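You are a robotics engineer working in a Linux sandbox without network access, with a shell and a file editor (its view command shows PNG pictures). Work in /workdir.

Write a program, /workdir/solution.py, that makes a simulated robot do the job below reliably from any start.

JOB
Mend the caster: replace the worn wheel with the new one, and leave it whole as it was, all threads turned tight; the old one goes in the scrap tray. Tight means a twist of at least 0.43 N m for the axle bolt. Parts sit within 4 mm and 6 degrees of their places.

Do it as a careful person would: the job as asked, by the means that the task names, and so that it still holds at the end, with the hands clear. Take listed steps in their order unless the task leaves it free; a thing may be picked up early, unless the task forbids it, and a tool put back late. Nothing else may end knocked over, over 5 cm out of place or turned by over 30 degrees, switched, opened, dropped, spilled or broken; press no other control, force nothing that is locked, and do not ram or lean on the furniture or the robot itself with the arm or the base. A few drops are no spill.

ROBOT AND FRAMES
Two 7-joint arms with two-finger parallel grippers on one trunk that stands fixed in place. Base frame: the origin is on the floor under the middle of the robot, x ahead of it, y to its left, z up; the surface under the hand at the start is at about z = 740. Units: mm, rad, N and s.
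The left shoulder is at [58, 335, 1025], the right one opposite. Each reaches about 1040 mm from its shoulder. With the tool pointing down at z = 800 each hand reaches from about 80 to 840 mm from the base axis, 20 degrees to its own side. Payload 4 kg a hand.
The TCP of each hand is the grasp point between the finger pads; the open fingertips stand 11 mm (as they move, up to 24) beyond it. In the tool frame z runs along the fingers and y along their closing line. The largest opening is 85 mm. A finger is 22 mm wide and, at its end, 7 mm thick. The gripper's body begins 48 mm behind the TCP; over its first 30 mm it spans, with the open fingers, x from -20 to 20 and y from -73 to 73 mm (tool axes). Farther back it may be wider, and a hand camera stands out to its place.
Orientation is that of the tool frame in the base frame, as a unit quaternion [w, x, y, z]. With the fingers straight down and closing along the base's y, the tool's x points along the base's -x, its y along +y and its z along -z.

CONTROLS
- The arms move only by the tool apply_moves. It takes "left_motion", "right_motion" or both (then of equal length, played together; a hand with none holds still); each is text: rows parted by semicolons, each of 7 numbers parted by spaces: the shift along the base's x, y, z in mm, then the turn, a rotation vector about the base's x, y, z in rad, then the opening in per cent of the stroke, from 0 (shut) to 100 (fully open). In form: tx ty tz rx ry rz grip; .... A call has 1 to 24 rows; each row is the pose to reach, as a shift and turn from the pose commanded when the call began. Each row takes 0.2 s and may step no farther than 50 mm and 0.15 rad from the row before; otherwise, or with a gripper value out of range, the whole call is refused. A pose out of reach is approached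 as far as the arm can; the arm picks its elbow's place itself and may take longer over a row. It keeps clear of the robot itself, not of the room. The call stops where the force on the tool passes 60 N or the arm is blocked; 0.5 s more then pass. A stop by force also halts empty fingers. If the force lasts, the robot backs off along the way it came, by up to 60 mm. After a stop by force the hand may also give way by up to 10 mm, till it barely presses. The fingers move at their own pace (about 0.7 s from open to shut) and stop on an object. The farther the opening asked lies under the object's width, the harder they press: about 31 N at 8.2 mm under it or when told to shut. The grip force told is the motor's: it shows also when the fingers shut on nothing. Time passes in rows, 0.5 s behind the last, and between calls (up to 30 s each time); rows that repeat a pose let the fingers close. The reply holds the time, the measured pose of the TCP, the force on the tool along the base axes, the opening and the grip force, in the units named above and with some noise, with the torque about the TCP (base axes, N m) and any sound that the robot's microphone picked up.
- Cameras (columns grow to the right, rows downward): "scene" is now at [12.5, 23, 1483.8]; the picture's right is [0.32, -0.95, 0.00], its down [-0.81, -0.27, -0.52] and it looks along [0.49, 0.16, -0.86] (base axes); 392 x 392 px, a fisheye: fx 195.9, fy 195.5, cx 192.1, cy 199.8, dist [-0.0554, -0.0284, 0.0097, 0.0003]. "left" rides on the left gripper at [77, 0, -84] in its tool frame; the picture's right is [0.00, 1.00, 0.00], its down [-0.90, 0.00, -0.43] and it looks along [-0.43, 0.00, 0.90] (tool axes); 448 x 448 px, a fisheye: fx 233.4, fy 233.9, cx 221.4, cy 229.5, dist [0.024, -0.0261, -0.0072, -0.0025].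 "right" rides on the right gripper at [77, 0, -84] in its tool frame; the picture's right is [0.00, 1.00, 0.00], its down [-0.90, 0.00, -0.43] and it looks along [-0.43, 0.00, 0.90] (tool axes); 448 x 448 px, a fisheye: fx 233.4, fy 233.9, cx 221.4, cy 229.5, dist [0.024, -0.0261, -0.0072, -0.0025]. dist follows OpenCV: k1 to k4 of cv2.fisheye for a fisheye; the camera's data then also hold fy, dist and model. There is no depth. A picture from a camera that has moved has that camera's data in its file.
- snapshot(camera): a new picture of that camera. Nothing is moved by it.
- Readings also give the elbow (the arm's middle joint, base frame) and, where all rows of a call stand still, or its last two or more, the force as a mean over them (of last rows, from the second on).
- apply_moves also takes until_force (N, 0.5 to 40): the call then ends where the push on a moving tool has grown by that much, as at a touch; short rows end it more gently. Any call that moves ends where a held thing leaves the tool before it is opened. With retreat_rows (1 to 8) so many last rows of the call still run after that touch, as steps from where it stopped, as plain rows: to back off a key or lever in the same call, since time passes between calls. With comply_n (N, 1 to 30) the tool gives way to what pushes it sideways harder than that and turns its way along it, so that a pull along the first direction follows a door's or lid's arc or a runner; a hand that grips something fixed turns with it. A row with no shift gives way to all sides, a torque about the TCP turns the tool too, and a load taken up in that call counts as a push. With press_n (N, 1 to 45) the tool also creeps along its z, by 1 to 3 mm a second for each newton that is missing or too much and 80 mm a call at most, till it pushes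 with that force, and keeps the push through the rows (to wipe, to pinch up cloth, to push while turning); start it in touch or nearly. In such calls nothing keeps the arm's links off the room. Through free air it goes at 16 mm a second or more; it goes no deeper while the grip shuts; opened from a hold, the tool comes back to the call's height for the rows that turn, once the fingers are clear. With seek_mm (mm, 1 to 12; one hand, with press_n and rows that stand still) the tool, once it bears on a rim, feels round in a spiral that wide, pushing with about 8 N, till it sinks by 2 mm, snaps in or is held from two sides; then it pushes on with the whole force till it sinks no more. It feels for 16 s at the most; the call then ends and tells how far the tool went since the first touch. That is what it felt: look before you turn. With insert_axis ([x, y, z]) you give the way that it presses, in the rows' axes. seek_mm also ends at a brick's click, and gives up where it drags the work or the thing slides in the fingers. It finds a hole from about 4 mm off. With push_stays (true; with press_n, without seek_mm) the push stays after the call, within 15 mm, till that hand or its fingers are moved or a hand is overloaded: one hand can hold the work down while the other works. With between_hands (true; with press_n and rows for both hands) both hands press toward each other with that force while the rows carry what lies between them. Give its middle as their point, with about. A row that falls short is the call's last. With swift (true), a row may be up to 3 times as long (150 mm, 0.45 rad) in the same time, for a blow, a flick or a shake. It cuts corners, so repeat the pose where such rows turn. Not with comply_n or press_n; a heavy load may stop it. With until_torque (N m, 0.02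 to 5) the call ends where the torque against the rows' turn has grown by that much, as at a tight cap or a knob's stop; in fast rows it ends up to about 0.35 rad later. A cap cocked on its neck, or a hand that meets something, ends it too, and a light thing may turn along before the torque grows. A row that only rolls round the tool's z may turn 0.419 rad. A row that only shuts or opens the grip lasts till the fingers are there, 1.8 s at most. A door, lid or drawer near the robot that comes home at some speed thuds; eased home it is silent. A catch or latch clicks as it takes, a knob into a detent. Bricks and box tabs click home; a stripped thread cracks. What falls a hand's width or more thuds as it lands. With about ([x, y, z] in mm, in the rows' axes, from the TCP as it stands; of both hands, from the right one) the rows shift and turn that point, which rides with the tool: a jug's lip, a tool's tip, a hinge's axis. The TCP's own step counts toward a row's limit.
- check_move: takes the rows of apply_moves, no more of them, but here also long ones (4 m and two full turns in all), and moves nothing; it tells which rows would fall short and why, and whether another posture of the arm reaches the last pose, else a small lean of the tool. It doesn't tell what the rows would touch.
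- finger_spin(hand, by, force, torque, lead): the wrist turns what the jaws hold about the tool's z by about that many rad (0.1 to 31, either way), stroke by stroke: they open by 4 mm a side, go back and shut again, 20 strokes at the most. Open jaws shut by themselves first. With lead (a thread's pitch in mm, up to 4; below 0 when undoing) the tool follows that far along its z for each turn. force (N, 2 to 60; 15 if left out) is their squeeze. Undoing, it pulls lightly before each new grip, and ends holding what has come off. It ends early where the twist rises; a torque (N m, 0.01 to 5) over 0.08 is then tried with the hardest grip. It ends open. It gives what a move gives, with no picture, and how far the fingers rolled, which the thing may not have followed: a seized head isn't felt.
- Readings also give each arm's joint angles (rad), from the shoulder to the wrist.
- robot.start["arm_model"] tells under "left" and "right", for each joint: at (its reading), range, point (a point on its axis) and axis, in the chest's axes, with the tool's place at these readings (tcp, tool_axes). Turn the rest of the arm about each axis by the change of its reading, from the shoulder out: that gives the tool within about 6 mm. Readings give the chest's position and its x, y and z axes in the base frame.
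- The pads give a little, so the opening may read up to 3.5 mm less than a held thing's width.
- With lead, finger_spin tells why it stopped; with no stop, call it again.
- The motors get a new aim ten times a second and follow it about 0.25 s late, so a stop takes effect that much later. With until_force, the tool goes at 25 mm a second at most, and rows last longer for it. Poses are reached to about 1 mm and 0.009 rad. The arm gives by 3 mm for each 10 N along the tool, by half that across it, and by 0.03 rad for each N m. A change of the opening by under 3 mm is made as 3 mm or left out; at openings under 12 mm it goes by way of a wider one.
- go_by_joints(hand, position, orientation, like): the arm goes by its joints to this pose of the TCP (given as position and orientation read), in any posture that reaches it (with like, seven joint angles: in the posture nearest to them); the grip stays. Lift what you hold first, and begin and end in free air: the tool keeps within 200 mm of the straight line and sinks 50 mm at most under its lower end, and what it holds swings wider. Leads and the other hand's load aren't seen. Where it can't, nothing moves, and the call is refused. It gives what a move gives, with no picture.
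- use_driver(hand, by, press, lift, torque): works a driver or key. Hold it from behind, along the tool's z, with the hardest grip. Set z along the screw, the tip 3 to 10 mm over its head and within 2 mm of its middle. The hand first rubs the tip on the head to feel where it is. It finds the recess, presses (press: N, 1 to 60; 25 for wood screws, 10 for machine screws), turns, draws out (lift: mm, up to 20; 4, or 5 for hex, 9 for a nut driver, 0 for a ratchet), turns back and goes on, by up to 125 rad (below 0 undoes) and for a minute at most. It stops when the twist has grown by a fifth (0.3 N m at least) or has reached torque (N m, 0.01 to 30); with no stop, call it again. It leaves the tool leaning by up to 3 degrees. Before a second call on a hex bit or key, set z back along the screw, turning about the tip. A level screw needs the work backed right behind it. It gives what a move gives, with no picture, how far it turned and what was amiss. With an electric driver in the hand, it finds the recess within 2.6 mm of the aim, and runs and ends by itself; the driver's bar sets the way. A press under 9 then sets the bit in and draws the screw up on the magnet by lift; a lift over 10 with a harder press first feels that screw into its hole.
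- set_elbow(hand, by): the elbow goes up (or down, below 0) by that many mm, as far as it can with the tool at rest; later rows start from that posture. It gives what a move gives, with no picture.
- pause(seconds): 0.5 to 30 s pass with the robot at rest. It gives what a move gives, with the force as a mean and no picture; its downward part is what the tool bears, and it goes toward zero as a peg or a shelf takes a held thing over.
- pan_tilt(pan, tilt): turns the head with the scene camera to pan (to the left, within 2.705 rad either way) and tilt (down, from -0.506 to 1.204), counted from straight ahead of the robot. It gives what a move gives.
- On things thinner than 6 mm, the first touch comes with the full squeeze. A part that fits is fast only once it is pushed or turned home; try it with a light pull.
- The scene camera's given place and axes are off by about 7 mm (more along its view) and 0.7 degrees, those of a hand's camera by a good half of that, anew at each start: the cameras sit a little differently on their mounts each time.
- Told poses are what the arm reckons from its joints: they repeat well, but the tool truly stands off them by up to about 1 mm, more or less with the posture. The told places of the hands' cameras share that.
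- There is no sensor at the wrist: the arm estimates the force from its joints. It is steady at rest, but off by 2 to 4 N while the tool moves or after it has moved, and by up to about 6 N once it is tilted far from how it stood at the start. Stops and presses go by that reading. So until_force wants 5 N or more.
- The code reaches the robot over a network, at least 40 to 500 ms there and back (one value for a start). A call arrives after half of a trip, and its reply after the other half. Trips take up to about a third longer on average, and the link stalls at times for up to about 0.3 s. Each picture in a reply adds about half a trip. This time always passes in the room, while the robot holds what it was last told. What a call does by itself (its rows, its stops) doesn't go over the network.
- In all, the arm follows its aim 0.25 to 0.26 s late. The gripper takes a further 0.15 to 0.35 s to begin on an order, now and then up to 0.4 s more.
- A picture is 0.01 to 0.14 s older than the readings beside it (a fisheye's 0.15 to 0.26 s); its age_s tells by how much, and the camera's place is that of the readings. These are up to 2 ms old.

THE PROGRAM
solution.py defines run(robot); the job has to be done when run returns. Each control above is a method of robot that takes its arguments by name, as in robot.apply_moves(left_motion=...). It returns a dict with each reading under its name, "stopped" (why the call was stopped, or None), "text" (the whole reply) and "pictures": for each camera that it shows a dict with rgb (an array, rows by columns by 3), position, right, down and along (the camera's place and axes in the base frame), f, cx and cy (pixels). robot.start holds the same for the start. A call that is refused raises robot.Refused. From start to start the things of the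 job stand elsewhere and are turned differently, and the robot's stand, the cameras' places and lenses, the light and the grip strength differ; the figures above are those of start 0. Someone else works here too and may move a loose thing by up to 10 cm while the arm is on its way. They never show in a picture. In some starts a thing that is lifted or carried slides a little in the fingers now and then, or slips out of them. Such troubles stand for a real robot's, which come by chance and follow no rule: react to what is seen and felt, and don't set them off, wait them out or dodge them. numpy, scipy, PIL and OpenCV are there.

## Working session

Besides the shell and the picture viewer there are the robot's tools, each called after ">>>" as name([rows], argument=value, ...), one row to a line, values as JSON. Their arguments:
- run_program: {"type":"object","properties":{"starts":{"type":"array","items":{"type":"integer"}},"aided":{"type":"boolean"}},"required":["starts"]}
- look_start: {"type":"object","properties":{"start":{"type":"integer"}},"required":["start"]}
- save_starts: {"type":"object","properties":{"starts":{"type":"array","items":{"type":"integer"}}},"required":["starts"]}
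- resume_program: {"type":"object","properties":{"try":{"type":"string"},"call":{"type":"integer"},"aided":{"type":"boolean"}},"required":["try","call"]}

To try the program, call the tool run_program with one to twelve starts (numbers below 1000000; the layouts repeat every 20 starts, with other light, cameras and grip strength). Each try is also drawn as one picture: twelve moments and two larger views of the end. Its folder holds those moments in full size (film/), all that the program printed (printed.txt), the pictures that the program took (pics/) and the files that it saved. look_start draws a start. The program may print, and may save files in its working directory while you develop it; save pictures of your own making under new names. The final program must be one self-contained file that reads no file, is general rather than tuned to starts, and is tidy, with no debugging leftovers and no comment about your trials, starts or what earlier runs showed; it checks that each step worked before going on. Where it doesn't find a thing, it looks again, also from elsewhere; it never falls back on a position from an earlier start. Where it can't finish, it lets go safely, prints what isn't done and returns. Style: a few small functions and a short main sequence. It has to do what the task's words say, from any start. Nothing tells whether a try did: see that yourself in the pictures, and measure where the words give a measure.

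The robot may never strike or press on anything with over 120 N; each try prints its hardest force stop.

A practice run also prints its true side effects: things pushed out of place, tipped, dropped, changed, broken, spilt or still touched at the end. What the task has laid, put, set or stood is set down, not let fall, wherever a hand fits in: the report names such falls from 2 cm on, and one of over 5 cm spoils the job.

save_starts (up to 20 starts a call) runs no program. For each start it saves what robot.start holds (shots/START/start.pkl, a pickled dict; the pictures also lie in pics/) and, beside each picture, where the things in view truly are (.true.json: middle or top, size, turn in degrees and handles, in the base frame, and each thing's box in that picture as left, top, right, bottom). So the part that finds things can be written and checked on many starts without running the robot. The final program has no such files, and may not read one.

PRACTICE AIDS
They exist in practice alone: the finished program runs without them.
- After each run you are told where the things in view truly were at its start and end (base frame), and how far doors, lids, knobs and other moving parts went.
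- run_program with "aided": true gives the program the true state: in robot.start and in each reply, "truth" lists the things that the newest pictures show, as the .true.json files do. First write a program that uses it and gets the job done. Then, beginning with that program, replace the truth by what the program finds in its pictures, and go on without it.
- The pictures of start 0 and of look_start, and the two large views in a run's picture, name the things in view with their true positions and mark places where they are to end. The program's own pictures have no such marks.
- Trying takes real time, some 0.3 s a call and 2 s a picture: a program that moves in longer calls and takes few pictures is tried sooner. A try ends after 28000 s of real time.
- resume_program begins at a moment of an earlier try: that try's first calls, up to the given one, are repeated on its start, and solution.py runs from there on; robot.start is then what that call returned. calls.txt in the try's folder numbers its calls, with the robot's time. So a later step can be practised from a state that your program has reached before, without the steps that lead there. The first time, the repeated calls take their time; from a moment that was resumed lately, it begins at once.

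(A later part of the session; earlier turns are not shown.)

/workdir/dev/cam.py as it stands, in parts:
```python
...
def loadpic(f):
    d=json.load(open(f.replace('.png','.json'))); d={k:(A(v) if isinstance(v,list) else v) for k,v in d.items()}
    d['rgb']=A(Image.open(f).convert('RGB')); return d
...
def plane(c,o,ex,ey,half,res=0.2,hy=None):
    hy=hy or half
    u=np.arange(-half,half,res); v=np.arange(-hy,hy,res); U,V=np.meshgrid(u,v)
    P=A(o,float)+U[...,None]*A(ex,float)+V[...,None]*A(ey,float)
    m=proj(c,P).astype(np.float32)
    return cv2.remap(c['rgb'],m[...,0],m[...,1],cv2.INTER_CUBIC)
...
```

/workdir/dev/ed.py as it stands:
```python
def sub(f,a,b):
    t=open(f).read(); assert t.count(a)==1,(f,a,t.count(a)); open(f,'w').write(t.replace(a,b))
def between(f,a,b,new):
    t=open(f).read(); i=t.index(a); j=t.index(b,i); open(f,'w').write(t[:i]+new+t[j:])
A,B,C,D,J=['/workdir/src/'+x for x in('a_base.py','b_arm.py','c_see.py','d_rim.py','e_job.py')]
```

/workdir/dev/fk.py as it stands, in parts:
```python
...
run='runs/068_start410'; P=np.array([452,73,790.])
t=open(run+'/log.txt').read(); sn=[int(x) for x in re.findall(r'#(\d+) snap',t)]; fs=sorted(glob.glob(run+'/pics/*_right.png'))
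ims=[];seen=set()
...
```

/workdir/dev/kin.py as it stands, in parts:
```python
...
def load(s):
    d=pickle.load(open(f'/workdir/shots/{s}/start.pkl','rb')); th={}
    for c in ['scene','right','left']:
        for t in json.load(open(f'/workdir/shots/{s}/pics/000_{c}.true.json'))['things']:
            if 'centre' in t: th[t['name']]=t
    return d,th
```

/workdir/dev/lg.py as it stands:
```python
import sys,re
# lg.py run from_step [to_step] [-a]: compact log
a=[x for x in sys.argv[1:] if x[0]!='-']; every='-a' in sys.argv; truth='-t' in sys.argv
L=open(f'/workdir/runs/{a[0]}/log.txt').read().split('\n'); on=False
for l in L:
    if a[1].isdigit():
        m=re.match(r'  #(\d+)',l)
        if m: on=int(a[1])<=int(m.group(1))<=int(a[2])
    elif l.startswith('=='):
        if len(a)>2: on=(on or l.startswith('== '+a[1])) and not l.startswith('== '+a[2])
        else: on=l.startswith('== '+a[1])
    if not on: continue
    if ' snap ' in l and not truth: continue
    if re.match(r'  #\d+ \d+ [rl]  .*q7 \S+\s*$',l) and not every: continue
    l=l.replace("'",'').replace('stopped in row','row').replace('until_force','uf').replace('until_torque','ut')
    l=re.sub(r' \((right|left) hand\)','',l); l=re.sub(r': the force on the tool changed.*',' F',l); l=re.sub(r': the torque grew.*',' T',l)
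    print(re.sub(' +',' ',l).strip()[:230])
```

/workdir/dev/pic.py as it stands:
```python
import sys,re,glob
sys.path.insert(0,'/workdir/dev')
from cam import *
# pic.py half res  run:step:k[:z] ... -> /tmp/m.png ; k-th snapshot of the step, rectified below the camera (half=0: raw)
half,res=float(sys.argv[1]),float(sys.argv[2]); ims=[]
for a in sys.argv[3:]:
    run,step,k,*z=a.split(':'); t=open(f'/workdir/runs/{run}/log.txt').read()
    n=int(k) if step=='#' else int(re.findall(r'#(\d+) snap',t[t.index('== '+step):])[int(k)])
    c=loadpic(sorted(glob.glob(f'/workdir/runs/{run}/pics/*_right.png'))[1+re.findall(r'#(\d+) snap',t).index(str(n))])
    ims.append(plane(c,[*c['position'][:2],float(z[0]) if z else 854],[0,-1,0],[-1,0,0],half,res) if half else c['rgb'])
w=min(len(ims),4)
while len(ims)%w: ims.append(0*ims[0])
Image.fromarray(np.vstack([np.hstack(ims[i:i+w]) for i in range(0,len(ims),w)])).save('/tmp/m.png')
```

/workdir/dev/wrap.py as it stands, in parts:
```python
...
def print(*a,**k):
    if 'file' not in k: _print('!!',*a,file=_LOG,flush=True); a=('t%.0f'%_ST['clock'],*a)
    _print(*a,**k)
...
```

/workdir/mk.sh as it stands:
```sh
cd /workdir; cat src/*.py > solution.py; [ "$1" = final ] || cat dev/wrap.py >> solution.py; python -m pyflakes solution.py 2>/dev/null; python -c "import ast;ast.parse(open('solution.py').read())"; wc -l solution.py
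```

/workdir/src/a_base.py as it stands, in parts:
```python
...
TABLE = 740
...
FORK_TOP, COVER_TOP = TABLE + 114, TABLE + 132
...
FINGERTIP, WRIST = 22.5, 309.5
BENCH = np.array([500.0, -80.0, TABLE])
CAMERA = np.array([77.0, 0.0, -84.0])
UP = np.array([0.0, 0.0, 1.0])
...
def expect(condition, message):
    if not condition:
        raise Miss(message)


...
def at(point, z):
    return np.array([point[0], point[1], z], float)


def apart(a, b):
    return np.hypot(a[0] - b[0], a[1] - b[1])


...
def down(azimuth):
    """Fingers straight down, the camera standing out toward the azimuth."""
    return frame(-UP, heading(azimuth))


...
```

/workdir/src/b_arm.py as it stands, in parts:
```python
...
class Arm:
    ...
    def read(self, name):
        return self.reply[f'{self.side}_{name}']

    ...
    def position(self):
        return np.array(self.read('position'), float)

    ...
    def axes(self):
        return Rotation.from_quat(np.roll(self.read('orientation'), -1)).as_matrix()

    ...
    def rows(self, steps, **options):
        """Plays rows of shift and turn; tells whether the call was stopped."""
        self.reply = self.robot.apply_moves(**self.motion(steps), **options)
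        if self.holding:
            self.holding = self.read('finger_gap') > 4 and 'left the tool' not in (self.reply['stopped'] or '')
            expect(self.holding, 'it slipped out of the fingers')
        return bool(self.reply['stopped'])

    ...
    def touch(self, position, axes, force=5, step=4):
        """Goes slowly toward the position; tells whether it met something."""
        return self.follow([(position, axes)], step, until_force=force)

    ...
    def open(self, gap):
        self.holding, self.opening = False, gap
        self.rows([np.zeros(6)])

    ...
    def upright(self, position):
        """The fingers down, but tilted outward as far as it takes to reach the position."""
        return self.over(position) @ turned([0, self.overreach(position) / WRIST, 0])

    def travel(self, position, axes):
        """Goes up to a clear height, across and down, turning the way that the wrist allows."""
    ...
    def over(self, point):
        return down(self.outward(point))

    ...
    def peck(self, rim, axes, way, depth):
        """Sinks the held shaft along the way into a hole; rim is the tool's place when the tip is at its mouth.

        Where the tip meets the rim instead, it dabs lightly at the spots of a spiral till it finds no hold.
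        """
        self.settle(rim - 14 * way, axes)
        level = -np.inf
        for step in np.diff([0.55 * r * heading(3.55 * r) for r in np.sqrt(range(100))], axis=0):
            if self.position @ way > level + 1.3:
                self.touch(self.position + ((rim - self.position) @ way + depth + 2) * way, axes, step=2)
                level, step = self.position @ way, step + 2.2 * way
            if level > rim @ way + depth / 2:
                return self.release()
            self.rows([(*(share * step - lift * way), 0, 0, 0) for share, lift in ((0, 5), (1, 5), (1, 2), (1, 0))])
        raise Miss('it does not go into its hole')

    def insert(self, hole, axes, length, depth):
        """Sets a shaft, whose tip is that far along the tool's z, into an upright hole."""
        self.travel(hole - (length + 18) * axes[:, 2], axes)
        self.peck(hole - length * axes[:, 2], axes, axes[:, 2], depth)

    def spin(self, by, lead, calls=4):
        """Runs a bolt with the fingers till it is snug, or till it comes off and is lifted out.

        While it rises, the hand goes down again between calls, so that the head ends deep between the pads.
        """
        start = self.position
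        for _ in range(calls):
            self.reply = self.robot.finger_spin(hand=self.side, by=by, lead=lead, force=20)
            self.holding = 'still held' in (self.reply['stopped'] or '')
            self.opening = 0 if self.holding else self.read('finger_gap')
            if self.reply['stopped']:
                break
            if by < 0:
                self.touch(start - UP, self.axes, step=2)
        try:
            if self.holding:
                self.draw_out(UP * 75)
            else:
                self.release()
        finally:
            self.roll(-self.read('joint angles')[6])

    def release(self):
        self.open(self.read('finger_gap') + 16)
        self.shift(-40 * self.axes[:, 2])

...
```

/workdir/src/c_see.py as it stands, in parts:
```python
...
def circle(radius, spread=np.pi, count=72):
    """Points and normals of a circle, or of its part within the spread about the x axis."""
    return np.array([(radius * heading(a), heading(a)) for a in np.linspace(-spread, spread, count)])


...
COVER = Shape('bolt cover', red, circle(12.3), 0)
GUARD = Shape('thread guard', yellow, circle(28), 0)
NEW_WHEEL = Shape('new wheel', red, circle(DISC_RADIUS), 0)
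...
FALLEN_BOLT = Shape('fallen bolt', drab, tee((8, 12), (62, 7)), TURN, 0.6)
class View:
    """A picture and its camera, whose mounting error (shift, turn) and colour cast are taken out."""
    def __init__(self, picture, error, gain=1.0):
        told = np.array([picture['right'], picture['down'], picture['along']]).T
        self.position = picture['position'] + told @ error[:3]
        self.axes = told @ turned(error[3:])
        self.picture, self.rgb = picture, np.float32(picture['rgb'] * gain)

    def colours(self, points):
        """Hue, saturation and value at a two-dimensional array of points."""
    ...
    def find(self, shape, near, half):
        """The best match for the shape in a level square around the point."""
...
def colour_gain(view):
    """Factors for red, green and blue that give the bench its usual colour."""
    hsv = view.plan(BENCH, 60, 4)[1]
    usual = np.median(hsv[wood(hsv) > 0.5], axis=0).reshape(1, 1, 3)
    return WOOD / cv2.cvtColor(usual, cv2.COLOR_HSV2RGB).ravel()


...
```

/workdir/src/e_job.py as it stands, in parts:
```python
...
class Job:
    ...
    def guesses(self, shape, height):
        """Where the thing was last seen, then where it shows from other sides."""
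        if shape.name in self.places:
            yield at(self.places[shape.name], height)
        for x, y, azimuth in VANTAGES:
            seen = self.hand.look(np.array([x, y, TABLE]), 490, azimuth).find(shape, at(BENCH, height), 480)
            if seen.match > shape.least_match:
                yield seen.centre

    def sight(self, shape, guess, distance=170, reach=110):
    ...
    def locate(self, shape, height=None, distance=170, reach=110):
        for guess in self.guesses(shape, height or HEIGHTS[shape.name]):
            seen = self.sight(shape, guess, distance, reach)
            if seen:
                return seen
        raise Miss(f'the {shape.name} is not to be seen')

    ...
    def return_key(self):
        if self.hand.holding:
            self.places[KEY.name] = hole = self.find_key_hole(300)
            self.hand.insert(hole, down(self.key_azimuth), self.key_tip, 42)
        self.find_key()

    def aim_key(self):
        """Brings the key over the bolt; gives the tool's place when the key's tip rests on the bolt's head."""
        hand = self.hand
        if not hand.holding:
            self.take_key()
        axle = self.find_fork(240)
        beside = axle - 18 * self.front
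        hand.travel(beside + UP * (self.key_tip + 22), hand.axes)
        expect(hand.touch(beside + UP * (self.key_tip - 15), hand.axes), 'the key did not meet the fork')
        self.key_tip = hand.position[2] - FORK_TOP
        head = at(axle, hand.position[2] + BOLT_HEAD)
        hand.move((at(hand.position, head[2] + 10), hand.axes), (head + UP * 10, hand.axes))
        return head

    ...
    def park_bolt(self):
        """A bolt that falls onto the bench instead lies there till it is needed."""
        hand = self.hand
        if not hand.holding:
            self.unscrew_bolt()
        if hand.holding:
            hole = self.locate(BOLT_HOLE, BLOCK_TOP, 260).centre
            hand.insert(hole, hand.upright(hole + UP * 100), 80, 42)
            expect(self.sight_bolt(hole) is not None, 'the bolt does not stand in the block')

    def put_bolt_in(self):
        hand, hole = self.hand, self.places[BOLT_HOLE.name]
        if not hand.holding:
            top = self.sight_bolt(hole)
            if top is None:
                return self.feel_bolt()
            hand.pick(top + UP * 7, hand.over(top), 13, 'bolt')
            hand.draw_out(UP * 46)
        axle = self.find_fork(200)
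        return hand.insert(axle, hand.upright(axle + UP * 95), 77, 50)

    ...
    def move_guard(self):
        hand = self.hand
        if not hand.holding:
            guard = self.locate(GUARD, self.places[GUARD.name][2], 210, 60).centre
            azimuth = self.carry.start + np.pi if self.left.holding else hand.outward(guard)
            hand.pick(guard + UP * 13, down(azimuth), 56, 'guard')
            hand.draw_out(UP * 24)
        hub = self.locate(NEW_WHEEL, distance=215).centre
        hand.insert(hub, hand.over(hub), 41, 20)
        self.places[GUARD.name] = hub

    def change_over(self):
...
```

```bash
cd /workdir && python dev/lg.py 080_start2012 pull_worn_wheel fit_new -a -t | sed -E 's/snap .*(new wheel [^;]*;)[^;]*(guard [^;]*);.*/snap \1 \2/' | cut -c1-130 | awk 'NR<=50'
```

```text
== pull_worn_wheel 340
#114 345 r [414.9 115.3 976.0] F[-1 1 -1] tz-0.06 gap28.9 q7 0.42
#116 snap new wheel [412 -300 809] y-93 t0; guard [423 -58 834] y-108 t0
see scrap tray [460.8 179.3 780.0] y90 g-0.7 m1.00 s1.00
#117 351 r [334.9 -303.8 909.3] F[-1 0 -1] tz-0.05 gap28.9 q7 0.56
#119 snap new wheel [412 -300 809] y-93 t0; guard [423 -58 834] y-108 t0
see new wheel [412.5 -299.7 823.0] y0 g-0.1 m1.00 s1.00
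#120 356 r [361.7 -104.7 940.1] F[-1 0 0] tz-0.06 gap28.9 q7 0.55
#122 snap new wheel [412 -300 809] y-93 t0; guard [423 -58 834] y-108 t0
see caster [423.7 -57.7 854.0] y162 g0.3 m0.93 s1.00
#123 365 r go_by_joints [380.3 -469.2 1175.4] F[0 0 -1] tz-0.20 gap28.9 q7 0.01
#124 366 l [380.2 468.6 1175.0] F[-2 0 1] tz0.01 gap46.4 q7 0.01
#125 374 l go_by_joints [333.1 -90.2 975.9] F[-0 4 1] tz-0.73 gap46.4 q7 2.10
#126 check every row is in reach
#127 376 l [334.0 -90.7 825.9] F[-2 4 1] tz-0.65 gap46.4 q7 1.93
#128 379 l [370.6 -76.4 826.2] F[-2 3 1] tz-0.61 gap46.4 q7 1.91 {uf: 8}
#129 381 l [370.3 -76.7 826.3] F[-2 3 1] tz-0.62 gap25.9 q7 1.91
#130 387 l [290.9 -50.2 825.2] F[0 4 1] tz-0.82 gap25.9 q7 1.79 {uf: 10}
== change_over 387
== move_guard 387
#131 390 r [289.8 -86.4 973.5] F[0 -1 -2] tz-0.23 gap28.9 q7 -0.15
#133 snap new wheel [412 -300 809] y-93 t0; guard [344 -31 834] y-108 t0
see thread guard [344.1 -31.2 848.0] y0 g0.7 m1.00 s1.00
#134 394 r [290.0 -86.7 973.7] F[0 -1 -1] tz-0.21 gap74.0 q7 -0.15
#135 396 r [344.2 -31.3 895.5] F[-1 1 1] tz0.03 gap74.0 q7 -0.71
#136 398 r [344.3 -31.2 861.2] F[-2 -0 0] tz-0.11 gap74.0 q7 -0.74 {uf: 8}
#137 401 r [344.1 -31.1 861.2] F[-2 -0 0] tz-0.09 gap55.6 q7 -0.74
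#138 403 r [344.0 -30.9 885.6] F[-1 0 -1] tz-0.21 gap55.6 q7 -0.72 {uf: 10}
#139 406 r [335.9 -306.8 954.2] F[0 1 -1] tz-0.15 gap54.0 q7 -0.01
#141 snap new wheel [412 -300 809] y-93 t0; guard [339 -307 933] y-130 t0
see new wheel [412.4 -299.8 823.0] y0 g-0.1 m1.00 s1.00
#142 410 r [412.5 -299.3 881.6] F[1 -0 0] tz-0.16 gap54.0 q7 -0.11
#143 412 r [411.8 -300.5 878.1] F[1 -0 -1] tz-0.10 gap54.0 q7 -0.11
#144 413 r [412.9 -299.3 878.1] F[1 0 -1] tz-0.24 gap54.0 q7 -0.12
#145 416 r [413.3 -298.9 858.2] F[-2 0 1] tz-0.14 gap54.0 q7 -0.14 {uf: 5} row 13 F
#146 418 r [412.2 -299.7 858.3] F[-2 1 4] tz-0.14 gap54.0 q7 -0.14
#147 420 r [413.3 -299.6 858.5] F[-0 1 0] tz-0.18 gap53.7 q7 -0.14 row 4: the force on the tool passed its limit at 60 N (the read
#148 422 r [414.8 -298.9 857.9] F[0 0 0] tz-0.17 gap53.7 q7 -0.14
#149 424 r [413.8 -298.1 858.2] F[-0 0 0] tz-0.16 gap53.7 q7 -0.14
#150 425 r [412.8 -297.5 858.2] F[-1 0 -0] tz-0.04 gap53.7 q7 -0.14
#151 427 r [412.0 -297.9 858.3] F[-2 -0 -1] tz-0.06 gap53.7 q7 -0.14
#152 429 r [411.9 -299.0 857.9] F[-2 1 -1] tz-0.09 gap53.7 q7 -0.14
#153 431 r [412.2 -299.4 858.1] F[-1 0 -2] tz-0.11 gap53.7 q7 -0.13
#154 432 r [412.8 -300.0 857.6] F[-1 -0 0] tz-0.01 gap53.7 q7 -0.13
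#155 434 r [413.7 -300.5 858.0] F[-1 0 -1] tz-0.12 gap53.7 q7 -0.13
#156 436 r [414.6 -299.8 858.1] F[-1 0 -0] tz-0.10 gap53.7 q7 -0.13
#157 437 r [414.6 -299.8 858.1] F[0 1 -0] tz-0.09 gap53.7 q7 -0.13
#158 439 r [415.3 -298.4 858.6] F[-0 0 0] tz-0.08 gap53.7 q7 -0.13
#159 441 r [414.6 -296.8 857.8] F[-0 -0 -1] tz-0.09 gap53.7 q7 -0.14
#160 443 r [414.4 -296.4 858.2] F[-0 0 -1] tz-0.13 gap53.7 q7 -0.14
```

```bash
cd /workdir && python dev/pic.py 0 1 "080_start2009:#:246" "078_start2002:put_bolt_in:1" "080_start2012:#:141" "078_start2012:move_guard:1" && python - <<'E'
from PIL import Image
im=Image.open('/tmp/m.png'); w=448
out=Image.new('RGB',(4*300,300))
for i in range(4): out.paste(im.crop((i*w+124,200,i*w+324,400)).resize((300,300),Image.LANCZOS),(i*300,0))
out.save('/tmp/m2.png')
E
python - <<'E'
import re,glob
# held-gap changes and true offsets of bolt and guard in all logged runs
for step,key in (('put_bolt_in','axle bolt'),('park_bolt','axle bolt'),('move_guard','ead guard')):
    out=[]
    for f in sorted(glob.glob('/workdir/runs/0[5-8]*/log.txt')):
        on=False; pos=None
        for l in open(f):
            if l.startswith('=='): on=l.startswith('== '+step)
            m=re.search(r' r +\[(\S+) (\S+) (\S+)\].*gap(\S+)',l)
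            if m: pos=[float(x) for x in m.groups()]
            m=re.search(key+r' \[(\S+) (\S+) (\S+)\] y\S+ t(\d+)',l)
            if on and m and ' snap ' in l and pos and abs(float(m.group(1))-pos[0])<40 and float(m.group(3))>880:
                out.append('%s %.0f,%.0f g%.1f t%s'%(f.split('/')[3].replace('start',''),((float(m.group(1))-pos[0])**2+(float(m.group(2))-pos[1])**2)**.5,pos[2]-float(m.group(3)),pos[3],m.group(4))); break
    from collections import Counter
    import statistics as s
    dz=s.median(float(o.split()[1].split(',')[1]) for o in out); g=s.median(float(o.split()[2][1:]) for o in out)
    print(step,len(out),'median',dz,g,[o for o in out if abs(float(o.split()[1].split(',')[1])-dz)>2.5 or float(o.split()[1].split(',')[0])>2.5 or abs(float(o.split()[2][1:])-g)>0.9])
E
```

```text
put_bolt_in 39 median 42.0 12.8 ['055_14 3,43 g12.9 t1', '078_2004 1,8 g10.3 t1', '080_2009 1,9 g10.9 t0']
park_bolt 48 median 48.0 12.8 ['050_10 1,51 g13.2 t1', '050_11 1,51 g12.8 t1', '050_12 1,55 g11.2 t1', '050_19 1,54 g11.5 t1', '054_0 1,51 g12.9 t0', '054_13 0,54 g11.2 t0', '054_14 1,55 g13.3 t1', '054_16 1,55 g11.2 t1', '054_19 1,54 g11.5 t0', '055_0 1,52 g13.3 t1', '055_1 1,52 g12.7 t0', '055_14 1,56 g13.3 t0', '055_15 1,53 g11.1 t1', '055_16 1,54 g11.2 t1', '055_17 0,51 g12.8 t1', '055_3 1,51 g12.7 t1', '055_5 1,53 g11.5 t1', '055_9 1,52 g13.2 t1']
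move_guard 46 median 28.0 55.5 ['050_11 1,29 g54.4 t0', '050_16 1,28 g54.0 t2', '050_17 1,26 g54.4 t1', '054_13 1,28 g54.0 t1', '054_14 1,28 g54.1 t1', '054_16 2,28 g54.0 t2', '054_19 0,22 g54.0 t0', '055_14 2,29 g54.1 t0', '055_16 0,28 g54.0 t1', '068_326 3,28 g55.6 t1', '078_2011 1,29 g54.4 t0', '078_2013 1,30 g54.0 t1', '080_2012 3,21 g54.0 t0']
```

View /tmp/m2.png

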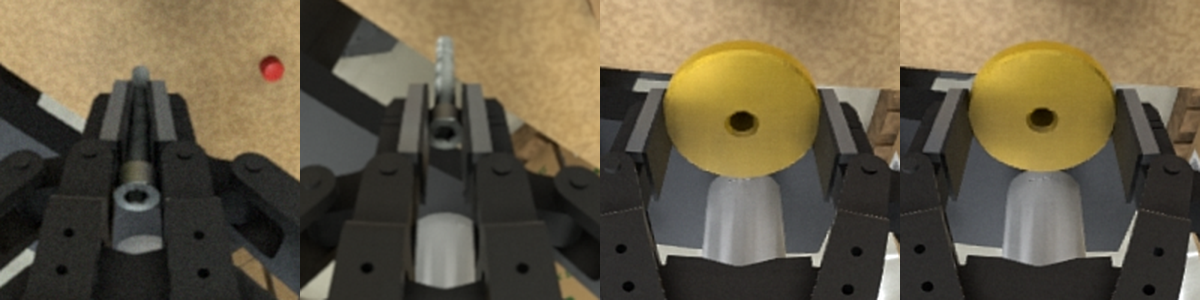

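```bash
cd /workdir && grep "#147 " runs/080_start2012/log.txt | cut -c60-400; python dev/lg.py 080_start2012 161 290 -a -t | sed -E 's/snap .*(new wheel [^;]*;)[^;]*(guard [^;]*);.*/snap \1 \2/' | cut -c1-120 | awk '(NR<=82 && NR%9==1) || (NR>82 && NR<112)'; python dev/lg.py 080_start2009 stand_up -a | cut -c1-100 | head -14
```

```text
7 q7 -0.14  stopped in row 4 (right hand): the force on the tool passed its limit at 60 N (the reading 
#161 444 r [413.3 -296.4 858.0] F[-0 1 -1] tz-0.01 gap53.7 q7 -0.14
#170 460 r [414.6 -301.2 857.6] F[0 0 -0] tz-0.02 gap53.7 q7 -0.12
#179 475 r [412.8 -295.9 858.3] F[-0 -0 -0] tz-0.02 gap53.7 q7 -0.14
#188 491 r [412.1 -302.1 858.2] F[1 1 -1] tz-0.17 gap53.7 q7 -0.12
#197 506 r [417.5 -296.8 858.1] F[-0 1 -1] tz0.09 gap53.7 q7 -0.13
#206 522 r [409.8 -296.9 857.9] F[-1 -0 -0] tz-0.11 gap53.7 q7 -0.13
#215 537 r [412.9 -303.4 858.0] F[1 1 0] tz0.00 gap53.7 q7 -0.12
#224 553 r [418.5 -297.9 857.9] F[1 1 0] tz0.05 gap53.7 q7 -0.14
#233 569 r [411.6 -293.2 858.0] F[-2 0 -0] tz0.02 gap53.7 q7 -0.15
#242 585 r [408.4 -300.1 858.2] F[-0 -0 -1] tz-0.06 gap53.7 q7 -0.13
#243 587 r [408.9 -301.1 857.9] F[-0 0 -1] tz-0.02 gap53.7 q7 -0.12
#244 588 r [409.1 -302.3 858.0] F[-1 0 -1] tz-0.02 gap53.7 q7 -0.12
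!! move_guard: it does not go into its hole
#245 590 r [409.2 -301.9 898.3] F[2 0 -1] tz-0.12 gap53.7 q7 -0.09
#246 592 r [335.6 -306.3 953.7] F[-1 1 -1] tz-0.04 gap53.7 q7 -0.01
#248 snap new wheel [405 -342 809] y-151 t0; guard [341 -306 945] y-130 t9
see new wheel [405.6 -341.9 823.0] y0 g0.2 m1.00 s1.00
#249 595 r [328.5 -339.6 954.3] F[-1 0 -1] tz0.03 gap53.7 q7 -0.02
#251 snap new wheel [405 -342 809] y-151 t0; guard [335 -340 946] y-137 t8
see new wheel [405.9 -342.1 823.0] y0 g-0.1 m1.00 s1.00
#252 599 r [405.6 -341.5 881.8] F[-0 2 0] tz-0.04 gap53.7 q7 -0.06
#253 600 r [406.1 -342.3 877.6] F[-1 2 0] tz0.07 gap53.7 q7 -0.09
#254 605 r [406.2 -342.1 845.9] F[-1 1 -0] tz-0.06 gap53.7 q7 -0.11 {uf: 5} row 18 F
#255 607 r [406.3 -342.1 845.8] F[-0 0 -1] tz-0.06 gap69.7 q7 -0.11
#256 608 r [406.0 -342.4 885.7] F[-0 0 -1] tz-0.14 gap69.7 q7 -0.08
== scrap_worn_wheel 608
#257 612 r go_by_joints [380.4 -468.4 1175.7] F[-0 2 -0] tz-0.11 gap69.7 q7 0.01
#258 616 l [443.6 150.3 857.5] F[2 4 0] tz-0.32 gap25.9 q7 2.09
#259 619 l [444.7 150.2 822.2] F[1 5 1] tz-0.25 gap25.9 q7 2.04 {uf: 5} row 12 F
#260 621 l [444.3 149.3 821.5] F[0 4 2] tz-0.30 gap85.3 q7 2.03
#261 624 l [420.0 110.0 928.8] F[-2 4 2] tz-0.61 gap85.3 q7 2.20
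#262 625 l [420.4 109.9 999.0] F[0 5 0] tz-0.31 gap85.3 q7 2.32
#263 633 l go_by_joints [379.9 468.8 1175.4] F[-1 0 -2] tz-0.04 gap85.3 q7 0.01
#264 637 r [412.5 119.2 952.6] F[-1 1 -1] tz-0.09 gap69.7 q7 -0.24
#266 snap new wheel [405 -342 809] y-151 t0; guard [414 -342 837] y-138 t0
see worn wheel [455.2 167.8 758.0] y0 g0.4 m0.76 s0.99
== fit_new_wheel 638
#267 642 r [361.7 -104.9 939.7] F[-1 1 -1] tz-0.08 gap69.7 q7 -0.20
#269 snap new wheel [405 -342 809] y-151 t0; guard [414 -342 837] y-138 t0
== stand_up 570
#260 573 r [403.4 -120.8 1145.9] F[-2 2 -0] tz-0.09 gap0.0 q7 -0.62
see fallen bolt [180.7 -438.1 747.0] y59 g-0.0 m0.61 s0.48
#263 578 r [164.2 -347.4 957.6] F[-3 2 -1] tz-0.06 gap0.0 q7 -0.51
!! stand_up: a pose is out of reach
#264 579 r [164.4 -347.4 957.8] F[-3 2 -1] tz-0.05 gap15.8 q7 -0.51
#265 580 r [164.5 -347.6 997.7] F[-3 1 -2] tz-0.05 gap15.8 q7 -0.51
#266 584 r [402.8 -119.6 1145.4] F[-1 1 -1] tz-0.09 gap15.8 q7 -0.65
see fallen bolt [197.1 -413.0 747.0] y232 g-0.1 m0.60 s0.51
#269 588 r [166.9 -339.9 954.2] F[-1 1 -0] tz-0.03 gap15.8 q7 -0.36
!! stand_up: a pose is out of reach
#270 590 r [166.7 -339.8 994.8] F[-1 1 -0] tz-0.14 gap15.8 q7 -0.38
#271 593 r [403.0 -119.4 1145.2] F[-3 3 -1] tz0.08 gap15.8 q7 -0.66
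see fallen bolt [180.3 -434.8 747.0] y62 g-1.8 m0.60 s0.55
```

```bash
cd /workdir && python - <<'E'
import sys,glob,re
sys.path.insert(0,'/workdir/dev')
from cam import *
import cv2
exec(''.join(open('/workdir/src/'+f).read() for f in ('a_base.py','c_see.py')))
t=open('runs/080_start2009/log.txt').read()
ns=re.findall(r'#(\d+) snap',t); P=sorted(glob.glob('runs/080_start2009/pics/*_right.png'))
import json
ims=[]
for n in ns[-5:]:
    f=P[1+ns.index(n)]; c=loadpic(f); j=json.load(open(f[:-3]+'json')); j['rgb']=c['rgb']; j['position']=np.array(j['position'])
    j.setdefault('f',j.get('fx'))
    v=View(j,np.zeros(6)); g=colour_gain(View(j,np.zeros(6))); v=View(j,np.zeros(6),g)
    s=v.find(FALLEN_BOLT,np.array([408,-76,747.]),40)
    v=View(j,np.zeros(6),g); s2=v.find(FALLEN_BOLT,np.array([500,-80,747.]),480)
    print(n,s.centre.round(),'%.2f'%s.match,s2.centre.round(),'%.2f'%s2.match)
    ims.append(plane(c,[420,-76,747],[0,-1,0],[-1,0,0],100,0.8))
Image.fromarray(np.hstack(ims)).save('/tmp/m.png')
E
```

```text
305 [427. -72. 747.] 0.45 [899.  46. 747.] 0.58
308 [424. -70. 747.] 0.55 [472. -72. 747.] 0.60
311 [422. -65. 747.] 0.46 [189. 156. 747.] 0.63
314 [386. -91. 747.] 0.63 [ 472. -389.  747.] 0.62
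317 [385. -88. 747.] 0.62 [385. -88. 747.] 0.60
```

View /tmp/m.png

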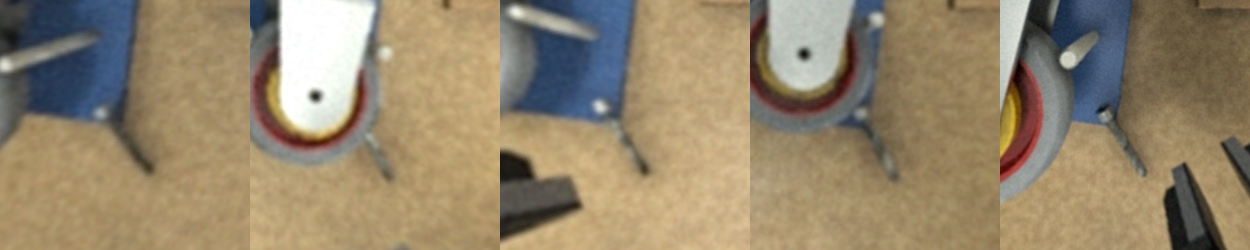

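```bash
cd /workdir && python - <<'E'
import sys,re; sys.path.insert(0,'dev')
from ed import *
sub(B,'''            if level > rim @ way + depth / 2:
                return self.release()
            self.rows([(*(share * step - lift * way), 0, 0, 0) for share, lift in ((0, 5), (1, 5), (1, 2), (1, 0))])
''','''            if level > rim @ way + min(depth / 2, 14):
                return self.release()
            dab = [(*(share * step - lift * way), 0, 0, 0) for share, lift in ((0, 5), (1, 5), (1, 2), (1, 0))]
            expect(not self.rows(dab), 'it catches on the rim of its hole')
''')
between(B,"    def insert(self, hole, axes, length, depth):","    def spin(",'''    def gauge(self, spot, axes, length):
        """Rests the held shaft on the spot and tells how far its tip is from the TCP; it may have slid."""
        self.travel(spot - (length + 22) * axes[:, 2], axes)
        expect(self.touch(spot - (length - 38) * axes[:, 2], axes), 'the tip of the shaft met nothing')
        return (spot - self.position) @ axes[:, 2]

    def insert(self, hole, aside, axes, length, depth):
        """Sets a shaft of about that length into an upright hole, after gauging it on the flat beside that."""
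        self.peck(hole - self.gauge(hole + aside, axes, length) * axes[:, 2], axes, axes[:, 2], depth)

''')
sub(J,"self.hand.insert(hole, down(self.key_azimuth), self.key_tip, 42)","self.hand.insert(hole, self.between_holes / 5, down(self.key_azimuth), self.key_tip, 42)")
sub(J,'''        beside = axle - 18 * self.front
        hand.travel(beside + UP * (self.key_tip + 22), hand.axes)
        expect(hand.touch(beside + UP * (self.key_tip - 15), hand.axes), 'the key did not meet the fork')
        self.key_tip = hand.position[2] - FORK_TOP
''','''        self.key_tip = hand.gauge(axle - 18 * self.front, hand.axes, self.key_tip)
''')
sub(J,"hand.insert(hole, hand.upright(hole + UP * 100), 80, 42)","hand.insert(hole, -self.between_holes / 5, hand.upright(hole + UP * 105), 80, 42)")
sub(J,"return hand.insert(axle, hand.upright(axle + UP * 95), 77, 50)","return hand.insert(axle, -12 * self.front, hand.upright(axle + UP * 100), 77, 50)")
sub(J,'''        hand.insert(hub, hand.over(hub), 41, 20)
        self.places[GUARD.name] = hub
''','''        hand.travel(hub + UP * 59, hand.over(hub))
        hand.peck(hub + UP * 41, hand.over(hub), -UP, 20)
        self.places[GUARD.name] = hub
        guard, wheel = self.locate(GUARD, hub[2] + 8), self.locate(NEW_WHEEL)
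        expect(apart(guard.centre, wheel.centre) < 3 and guard.growth < 2, 'the guard does not sit in the new wheel')
''')
sub(J,'''            if seen.match > shape.least_match:
                yield seen.centre
''','''            if seen.match > shape.least_match and seen.centre[0] > BENCH_EDGE:
                yield seen.centre
''')
sub(A,"BENCH = np.array([500.0, -80.0, TABLE])","BENCH, BENCH_EDGE = np.array([500.0, -80.0, TABLE]), 220")
E
sh mk.sh; grep -h "see thread guard.*831" runs/0[5-8]*/log.txt | sed -E 's/.* g(\S+) .*/\1/' | sort -n | sed -n '1,2p;$p' | tr '\n' ' '; grep -h "see thread guard.*831" runs/0[5-8]*/log.txt | sed -E 's/.* g(\S+) .*/\1/' | sort -n | tail -4 | tr '\n' ' '
```

```text
1142 solution.py
-8.5 -8.2 3.2 0.0 0.0 0.0 3.2 
```

>>> run_program(starts=[2009,2012,2004,1013,200,410,3003,3005,3007,3011], aided=true)

```text
start 2009: the program ran to its end; ended at 853 s after 355 calls; force stops 0; side effects: none; picture: runs/081_start2009/film.png
truly, at the start (base frame, mm): caster holder middle [523.0, -7.0, 799.0], turned -97.0 degrees; new wheel middle [557.0, -176.0, 809.0], turned -90.0 degrees; thread guard middle [468.0, 0.0, 834.0], turned -97.0 degrees; bolt cover middle [468.0, 0.0, 863.0], turned -97.0 degrees; worn wheel middle [468.0, 0.0, 826.0], turned -97.0 degrees; scrap tray top [460.0, 230.0, 744.0], turned -90.0 degrees; hex key middle [481.0, -422.0, 804.0], turned -125.0 degrees; wheel stand middle [557.0, -176.0, 770.0], turned -90.0 degrees; scrap tray middle [460.0, 230.0, 760.0], turned -90.0 degrees; tool block middle [503.0, -425.0, 765.0], turned -125.0 degrees
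truly, at the end (base frame, mm): caster holder middle [523.0, -7.0, 799.0], turned -97.0 degrees; new wheel middle [468.0, 0.0, 826.0], turned -56.0 degrees; thread guard middle [468.0, 0.0, 834.0], turned -84.0 degrees; bolt cover middle [468.0, 0.0, 863.0], turned -80.0 degrees; worn wheel middle [456.0, 216.0, 758.0], turned -59.0 degrees; scrap tray top [460.0, 230.0, 744.0], turned -90.0 degrees; hex key middle [480.0, -419.0, 804.0], turned -125.0 degrees; tool block middle [501.0, -424.0, 765.0], turned -125.0 degrees
t788 put_cover_on: the fingers did not get hold of the cover
t853 end

start 2012: the program ran to its end; ended at 1037 s after 341 calls; force stops 0; side effects: none; picture: runs/081_start2012/film.png
truly, at the start (base frame, mm): caster holder middle [476.0, -74.0, 799.0], turned -108.0 degrees; new wheel middle [412.0, -300.0, 809.0], turned -93.0 degrees; thread guard middle [424.0, -57.0, 834.0], turned -108.0 degrees; bolt cover middle [424.0, -57.0, 863.0], turned -108.0 degrees; worn wheel middle [424.0, -57.0, 826.0], turned -108.0 degrees; scrap tray top [460.0, 180.0, 744.0], turned -90.0 degrees; scrap tray middle [460.0, 180.0, 760.0], turned -90.0 degrees; hex key middle [512.0, -461.0, 804.0], turned -77.0 degrees; wheel stand middle [412.0, -300.0, 770.0], turned -93.0 degrees; leaflet middle [746.0, -30.0, 873.0], turned -82.0 degrees; tool block middle [529.0, -447.0, 765.0], turned -77.0 degrees
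truly, at the end (base frame, mm): caster holder middle [475.0, -75.0, 799.0], turned -108.0 degrees; new wheel middle [424.0, -59.0, 826.0], turned -64.0 degrees; thread guard middle [424.0, -58.0, 834.0], turned -94.0 degrees; bolt cover middle [423.0, -58.0, 863.0], turned -109.0 degrees; worn wheel middle [454.0, 169.0, 758.0], turned -66.0 degrees; scrap tray top [460.0, 180.0, 744.0], turned -90.0 degrees; hex key middle [515.0, -463.0, 804.0], turned -77.0 degrees; tool block middle [531.0, -447.0, 765.0], turned -77.0 degrees
t483 fit_new_wheel: the arm finds no way to a pose
t1037 end

start 2004: the program ran to its end; ended at 886 s after 338 calls; force stops 0; side effects: none; picture: runs/081_start2004/film.png
truly, at the start (base frame, mm): caster holder middle [470.0, 69.0, 799.0], turned -64.0 degrees; new wheel middle [300.0, -121.0, 809.0], turned -105.0 degrees; thread guard middle [421.0, 45.0, 834.0], turned -64.0 degrees; bolt cover middle [421.0, 45.0, 863.0], turned -64.0 degrees; worn wheel middle [421.0, 45.0, 826.0], turned -64.0 degrees; scrap tray top [410.0, 280.0, 744.0], turned -90.0 degrees; hex key middle [437.0, -368.0, 804.0], turned -110.0 degrees; tool block middle [459.0, -366.0, 765.0], turned -110.0 degrees; leaflet middle [730.0, 14.0, 873.0], turned -85.0 degrees; wheel stand middle [300.0, -121.0, 770.0], turned -105.0 degrees; scrap tray middle [410.0, 280.0, 760.0], turned -90.0 degrees
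truly, at the end (base frame, mm): caster holder middle [470.0, 69.0, 799.0], turned -64.0 degrees; new wheel middle [421.0, 45.0, 826.0], turned -75.0 degrees; thread guard middle [420.0, 45.0, 834.0], turned -19.0 degrees; bolt cover middle [421.0, 45.0, 863.0], turned -64.0 degrees; worn wheel middle [400.0, 281.0, 758.0], turned -29.0 degrees; scrap tray top [411.0, 281.0, 744.0], turned -90.0 degrees; hex key middle [436.0, -367.0, 804.0], turned -109.0 degrees; tool block middle [459.0, -366.0, 765.0], turned -110.0 degrees
t463 fit_new_wheel: the arm finds no way to a pose
t885 end

start 1013: the program ran to its end; ended at 894 s after 354 calls; force stops 0; side effects: none; picture: runs/081_start1013/film.png
truly, at the start (base frame, mm): caster holder middle [546.0, -169.0, 799.0], turned -105.0 degrees; new wheel middle [485.0, -338.0, 809.0], turned -88.0 degrees; thread guard middle [493.0, -155.0, 834.0], turned -105.0 degrees; bolt cover middle [493.0, -155.0, 863.0], turned -105.0 degrees; worn wheel middle [493.0, -155.0, 826.0], turned -105.0 degrees; scrap tray top [510.0, 130.0, 744.0], turned -90.0 degrees; wheel stand middle [485.0, -338.0, 770.0], turned -88.0 degrees; hex key middle [558.0, -496.0, 804.0], turned -103.0 degrees; tool block middle [580.0, -491.0, 765.0], turned -103.0 degrees; scrap tray middle [510.0, 130.0, 760.0], turned -90.0 degrees
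truly, at the end (base frame, mm): caster holder middle [546.0, -171.0, 799.0], turned -104.0 degrees; new wheel middle [494.0, -158.0, 826.0], turned -53.0 degrees; thread guard middle [493.0, -158.0, 834.0], turned -71.0 degrees; bolt cover middle [492.0, -157.0, 863.0], turned -103.0 degrees; worn wheel middle [501.0, 118.0, 758.0], turned -60.0 degrees; scrap tray top [510.0, 130.0, 744.0], turned -90.0 degrees; hex key middle [560.0, -495.0, 804.0], turned -102.0 degrees
t894 end

start 200: the program ran to its end; ended at 812 s after 340 calls; force stops 0; side effects: none; picture: runs/081_start200/film.png
truly, at the start (base frame, mm): caster holder middle [491.0, 82.0, 799.0], turned -90.0 degrees; new wheel middle [459.0, -175.0, 809.0], turned -93.0 degrees; thread guard middle [436.0, 83.0, 834.0], turned -90.0 degrees; bolt cover middle [436.0, 83.0, 863.0], turned -90.0 degrees; worn wheel middle [436.0, 83.0, 826.0], turned -90.0 degrees; scrap tray top [460.0, 330.0, 744.0], turned -90.0 degrees; wheel stand middle [459.0, -175.0, 770.0], turned -93.0 degrees; hex key middle [517.0, -359.0, 804.0], turned -65.0 degrees; scrap tray middle [460.0, 330.0, 760.0], turned -90.0 degrees; tool block middle [531.0, -341.0, 765.0], turned -65.0 degrees; leaflet middle [759.0, 26.0, 873.0], turned -98.0 degrees
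truly, at the end (base frame, mm): caster holder middle [491.0, 81.0, 799.0], turned -90.0 degrees; new wheel middle [436.0, 81.0, 826.0], turned -49.0 degrees; thread guard middle [435.0, 82.0, 834.0], turned -61.0 degrees; bolt cover middle [436.0, 81.0, 863.0], turned -92.0 degrees; worn wheel middle [458.0, 321.0, 758.0], turned -49.0 degrees; scrap tray top [460.0, 332.0, 744.0], turned -90.0 degrees; hex key middle [516.0, -358.0, 804.0], turned -65.0 degrees
t812 end

start 410: the program ran to its end; ended at 977 s after 320 calls; force stops 0; side effects: none; picture: runs/081_start410/film.png
truly, at the start (base frame, mm): caster holder middle [550.0, 102.0, 799.0], turned -104.0 degrees; new wheel middle [592.0, -98.0, 809.0], turned -125.0 degrees; thread guard middle [497.0, 115.0, 834.0], turned -104.0 degrees; bolt cover middle [497.0, 115.0, 863.0], turned -104.0 degrees; worn wheel middle [497.0, 115.0, 826.0], turned -104.0 degrees; scrap tray top [510.0, 330.0, 744.0], turned -90.0 degrees; scrap tray middle [510.0, 330.0, 760.0], turned -90.0 degrees; hex key middle [451.0, -280.0, 804.0], turned -92.0 degrees; leaflet middle [810.0, 225.0, 873.0], turned -84.0 degrees; tool block middle [471.0, -270.0, 765.0], turned -92.0 degrees; wheel stand middle [592.0, -98.0, 770.0], turned -125.0 degrees
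truly, at the end (base frame, mm): caster holder middle [550.0, 102.0, 799.0], turned -104.0 degrees; new wheel middle [498.0, 116.0, 826.0], turned -100.0 degrees; thread guard middle [498.0, 116.0, 834.0], turned -94.0 degrees; bolt cover middle [497.0, 116.0, 863.0], turned -103.0 degrees; worn wheel middle [503.0, 316.0, 758.0], turned -74.0 degrees; scrap tray top [510.0, 330.0, 744.0], turned -90.0 degrees; hex key middle [451.0, -279.0, 804.0], turned -91.0 degrees
t977 end

start 3003: the program ran to its end; ended at 818 s after 340 calls; force stops 0; side effects: none; picture: runs/081_start3003/film.png
truly, at the start (base frame, mm): caster holder middle [606.0, 6.0, 799.0], turned -117.0 degrees; new wheel middle [528.0, -196.0, 809.0], turned -68.0 degrees; thread guard middle [557.0, 32.0, 834.0], turned -117.0 degrees; bolt cover middle [557.0, 32.0, 863.0], turned -117.0 degrees; worn wheel middle [557.0, 32.0, 826.0], turned -117.0 degrees; scrap tray top [560.0, 280.0, 744.0], turned -90.0 degrees; scrap tray middle [560.0, 280.0, 760.0], turned -90.0 degrees; wheel stand middle [528.0, -196.0, 770.0], turned -68.0 degrees; hex key middle [644.0, -408.0, 804.0], turned -86.0 degrees
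truly, at the end (base frame, mm): caster holder middle [606.0, 6.0, 799.0], turned -117.0 degrees; new wheel middle [558.0, 31.0, 826.0], turned -34.0 degrees; thread guard middle [557.0, 32.0, 834.0], turned -92.0 degrees; bolt cover middle [557.0, 31.0, 863.0], turned -118.0 degrees; worn wheel middle [552.0, 265.0, 758.0], turned -82.0 degrees; scrap tray top [560.0, 280.0, 744.0], turned -90.0 degrees; hex key middle [645.0, -406.0, 804.0], turned -86.0 degrees
t818 end

start 3005: the program ran to its end; ended at 1019 s after 431 calls; force stops 0; side effects: none; picture: runs/081_start3005/film.png
truly, at the start (base frame, mm): caster holder middle [615.0, -107.0, 799.0], turned -89.0 degrees; new wheel middle [512.0, -294.0, 809.0], turned -99.0 degrees; thread guard middle [560.0, -108.0, 834.0], turned -89.0 degrees; bolt cover middle [560.0, -108.0, 863.0], turned -89.0 degrees; worn wheel middle [560.0, -108.0, 826.0], turned -89.0 degrees; scrap tray top [560.0, 180.0, 744.0], turned -90.0 degrees; scrap tray middle [560.0, 180.0, 760.0], turned -90.0 degrees; wheel stand middle [512.0, -294.0, 770.0], turned -99.0 degrees; hex key middle [637.0, -452.0, 804.0], turned -93.0 degrees
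truly, at the end (base frame, mm): caster holder middle [615.0, -107.0, 799.0], turned -89.0 degrees; new wheel middle [561.0, -108.0, 826.0], turned -69.0 degrees; thread guard middle [561.0, -108.0, 834.0], turned -60.0 degrees; bolt cover middle [559.0, -109.0, 871.0], turned 156.0 degrees; worn wheel middle [550.0, 170.0, 758.0], turned -49.0 degrees; scrap tray top [561.0, 180.0, 744.0], turned -90.0 degrees; leaflet middle [857.0, -163.0, 873.0], turned -92.0 degrees; wheel stand middle [512.0, -294.0, 770.0], turned -99.0 degrees; hex key middle [639.0, -451.0, 804.0], turned -94.0 degrees; scrap tray middle [561.0, 180.0, 760.0], turned -90.0 degrees; tool block middle [658.0, -443.0, 765.0], turned -93.0 degrees
t86 lay_cover_down: it slipped out of the fingers
t899 press_cover: the cover does not sit down on the fork
t929 press_cover: the cover does not sit down on the fork
t958 press_cover: the cover does not sit down on the fork
t986 press_cover: the cover does not sit down on the fork
t1015 press_cover: the cover does not sit down on the fork
t1019 Not done: press cover, clear away
t1019 end

start 3007: the program ran to its end; ended at 950 s after 369 calls; force stops 0; side effects: none; picture: runs/081_start3007/film.png
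truly, at the start (base frame, mm): caster holder middle [596.0, 11.0, 799.0], turned -119.0 degrees; new wheel middle [625.0, -210.0, 809.0], turned -113.0 degrees; thread guard middle [548.0, 38.0, 834.0], turned -119.0 degrees; bolt cover middle [548.0, 38.0, 863.0], turned -119.0 degrees; worn wheel middle [548.0, 38.0, 826.0], turned -119.0 degrees; scrap tray top [560.0, 280.0, 744.0], turned -90.0 degrees; scrap tray middle [560.0, 280.0, 760.0], turned -90.0 degrees; wheel stand middle [625.0, -210.0, 770.0], turned -113.0 degrees; leaflet middle [848.0, 190.0, 873.0], turned -92.0 degrees
truly, at the end (base frame, mm): caster holder middle [596.0, 11.0, 799.0], turned -119.0 degrees; new wheel middle [549.0, 39.0, 826.0], turned -87.0 degrees; thread guard middle [547.0, 39.0, 834.0], turned -106.0 degrees; bolt cover middle [548.0, 38.0, 863.0], turned -120.0 degrees; worn wheel middle [555.0, 265.0, 758.0], turned -79.0 degrees; scrap tray top [560.0, 280.0, 744.0], turned -90.0 degrees
t950 end

start 3011: the program ran to its end; ended at 754 s after 310 calls; force stops 0; side effects: none; picture: runs/081_start3011/film.png
truly, at the start (base frame, mm): caster holder middle [615.0, 74.0, 799.0], turned -113.0 degrees; new wheel middle [518.0, -154.0, 809.0], turned -89.0 degrees; thread guard middle [565.0, 96.0, 834.0], turned -113.0 degrees; bolt cover middle [565.0, 96.0, 863.0], turned -113.0 degrees; worn wheel middle [565.0, 96.0, 826.0], turned -113.0 degrees; scrap tray top [560.0, 330.0, 744.0], turned -90.0 degrees; wheel stand middle [518.0, -154.0, 770.0], turned -89.0 degrees; hex key middle [671.0, -189.0, 804.0], turned -126.0 degrees; scrap tray middle [560.0, 330.0, 760.0], turned -90.0 degrees; tool block middle [693.0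, -192.0, 765.0], turned -126.0 degrees
truly, at the end (base frame, mm): caster holder middle [615.0, 74.0, 799.0], turned -113.0 degrees; new wheel middle [564.0, 96.0, 826.0], turned -59.0 degrees; thread guard middle [564.0, 96.0, 834.0], turned -86.0 degrees; bolt cover middle [565.0, 96.0, 863.0], turned -112.0 degrees; worn wheel middle [554.0, 315.0, 758.0], turned -68.0 degrees; scrap tray top [560.0, 330.0, 744.0], turned -90.0 degrees
t754 end
```

```bash
cd /workdir && mkdir -p old/src_081 && cp src/* old/src_081/ && python dev/lg.py 081_start2009 put_cover_on press -a -t | sed -E 's/snap .*(olt cover [^;]*);.*/snap \1/' | cut -c1-100 | head -14; cat > /tmp/cv.py <<'E'
import sys,glob,re,json
sys.path.insert(0,'/workdir/dev')
from cam import *
import cv2
exec(''.join(open('/workdir/src/'+f).read() for f in ('a_base.py','c_see.py')))
def view(f,g=1.0):
    c=loadpic(f); j=json.load(open(f[:-3]+'json')); j['rgb']=c['rgb']; j['position']=np.array(j['position']); j.setdefault('f',j.get('fx'))
    return View(j,np.zeros(6),g),c
ims=[];out=[]
def one(name,f,f0):
    g=colour_gain(view(f0)[0]); v,c=view(f,g)
    s=v.find(COVER,at(v.position,758),30)
    pts=s.centre+np.array([circle(r)[:,0] for r in (3,9.5)])
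    hsv=v.colours(pts); m=np.median(hsv,axis=1)
    out.append('%s %.2f(%.0f)'%(name,m[0,2]/m[1,2],m[1,2]))
    ims.append(plane(c,s.centre,[0,-1,0],[-1,0,0],25,0.5))
for d in sorted(glob.glob('/workdir/runs/0[5-8]*/log.txt')):
    t=open(d).read()
    if '== put_cover_on' not in t or '== survey' not in t: continue
    ns=re.findall(r'#(\d+) snap',t); P=sorted(glob.glob(d[:-7]+'pics/*_right.png'))
    n=re.findall(r'#(\d+) snap',t[t.index('== put_cover_on'):])[0]
    one(d.split('/')[3].replace('start',''),P[1+ns.index(n)],P[1])
P=sorted(glob.glob('/workdir/runs/077_start1013/pics/*_right.png')); one('077_1013',P[-1],P[1])
print(' '.join(out))
while len(ims)%12: ims.append(0*ims[0])
Image.fromarray(np.vstack([np.hstack(ims[i:i+12]) for i in range(0,len(ims),12)])).save('/tmp/m.png')
E
python /tmp/cv.py
```

```text
== put_cover_on 775
#307 778 r [342.5 -240.2 893.8] F[-1 0 -2] tz-0.01 gap34.3 q7 -0.50
#309 snap olt cover [417 -215 749] y-118 t0
see bolt cover [416.7 -214.9 758.0] y0 g-0.6 m1.00 s1.00
#310 782 r [342.8 -239.1 894.0] F[-1 1 -2] tz-0.04 gap43.6 q7 -0.50
#311 784 r [416.9 -214.3 800.7] F[0 2 -1] tz0.05 gap43.6 q7 -0.74
#312 786 r [416.0 -215.6 766.2] F[-1 2 -2] tz-0.07 gap43.6 q7 -0.80 {uf: 8}
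#313 788 r [415.9 -215.6 766.2] F[-2 2 -2] tz-0.07 gap0.0 q7 -0.80
!! put_cover_on: the fingers did not get hold of the cover
#314 789 r [415.9 -215.6 766.2] F[-2 2 -2] tz-0.07 gap15.8 q7 -0.80
#315 790 r [415.6 -216.0 806.6] F[-1 3 -2] tz-0.09 gap15.8 q7 -0.72
#316 793 r [343.8 -238.5 893.9] F[-1 2 -1] tz0.02 gap15.8 q7 -0.51
#318 snap olt cover [476 -219 749] y-119 t0
see bolt cover [473.5 -219.3 758.0] y0 g-0.3 m1.00 s1.00
050_10 1.09(169) 050_11 1.11(163) 050_12 1.07(178) 050_17 1.09(161) 054_13 1.11(176) 054_16 1.09(174) 054_19 1.07(217) 055_1 1.10(253) 055_14 1.12(171) 055_15 1.09(165) 055_16 1.13(162) 055_17 1.08(165) 055_3 1.07(216) 055_5 1.09(157) 055_7 1.08(187) 055_9 1.12(169) 068_221 1.08(213) 068_242 1.07(206) 068_263 1.07(202) 068_284 1.09(199) 068_305 1.12(168) 068_326 1.09(190) 068_347 1.14(158) 068_368 1.10(176) 068_389 1.11(198) 068_431 1.12(166) 078_2002 1.08(195) 078_2003 1.08(212) 078_2004 1.12(190) 078_2005 1.08(168) 078_2006 1.09(226) 078_2007 1.05(201) 078_2008 1.09(182) 078_2010 1.10(167) 078_2011 1.11(160) 078_2013 1.07(186) 081_1013 1.06(181) 081_200 1.11(198) 081_2004 1.16(174) 081_2009 1.10(181) 081_2012 1.10(176) 081_3003 1.06(206) 081_3005 0.36(154) 081_3007 1.09(172) 081_3011 1.11(179) 081_410 1.09(192) 077_1013 0.52(159)
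```

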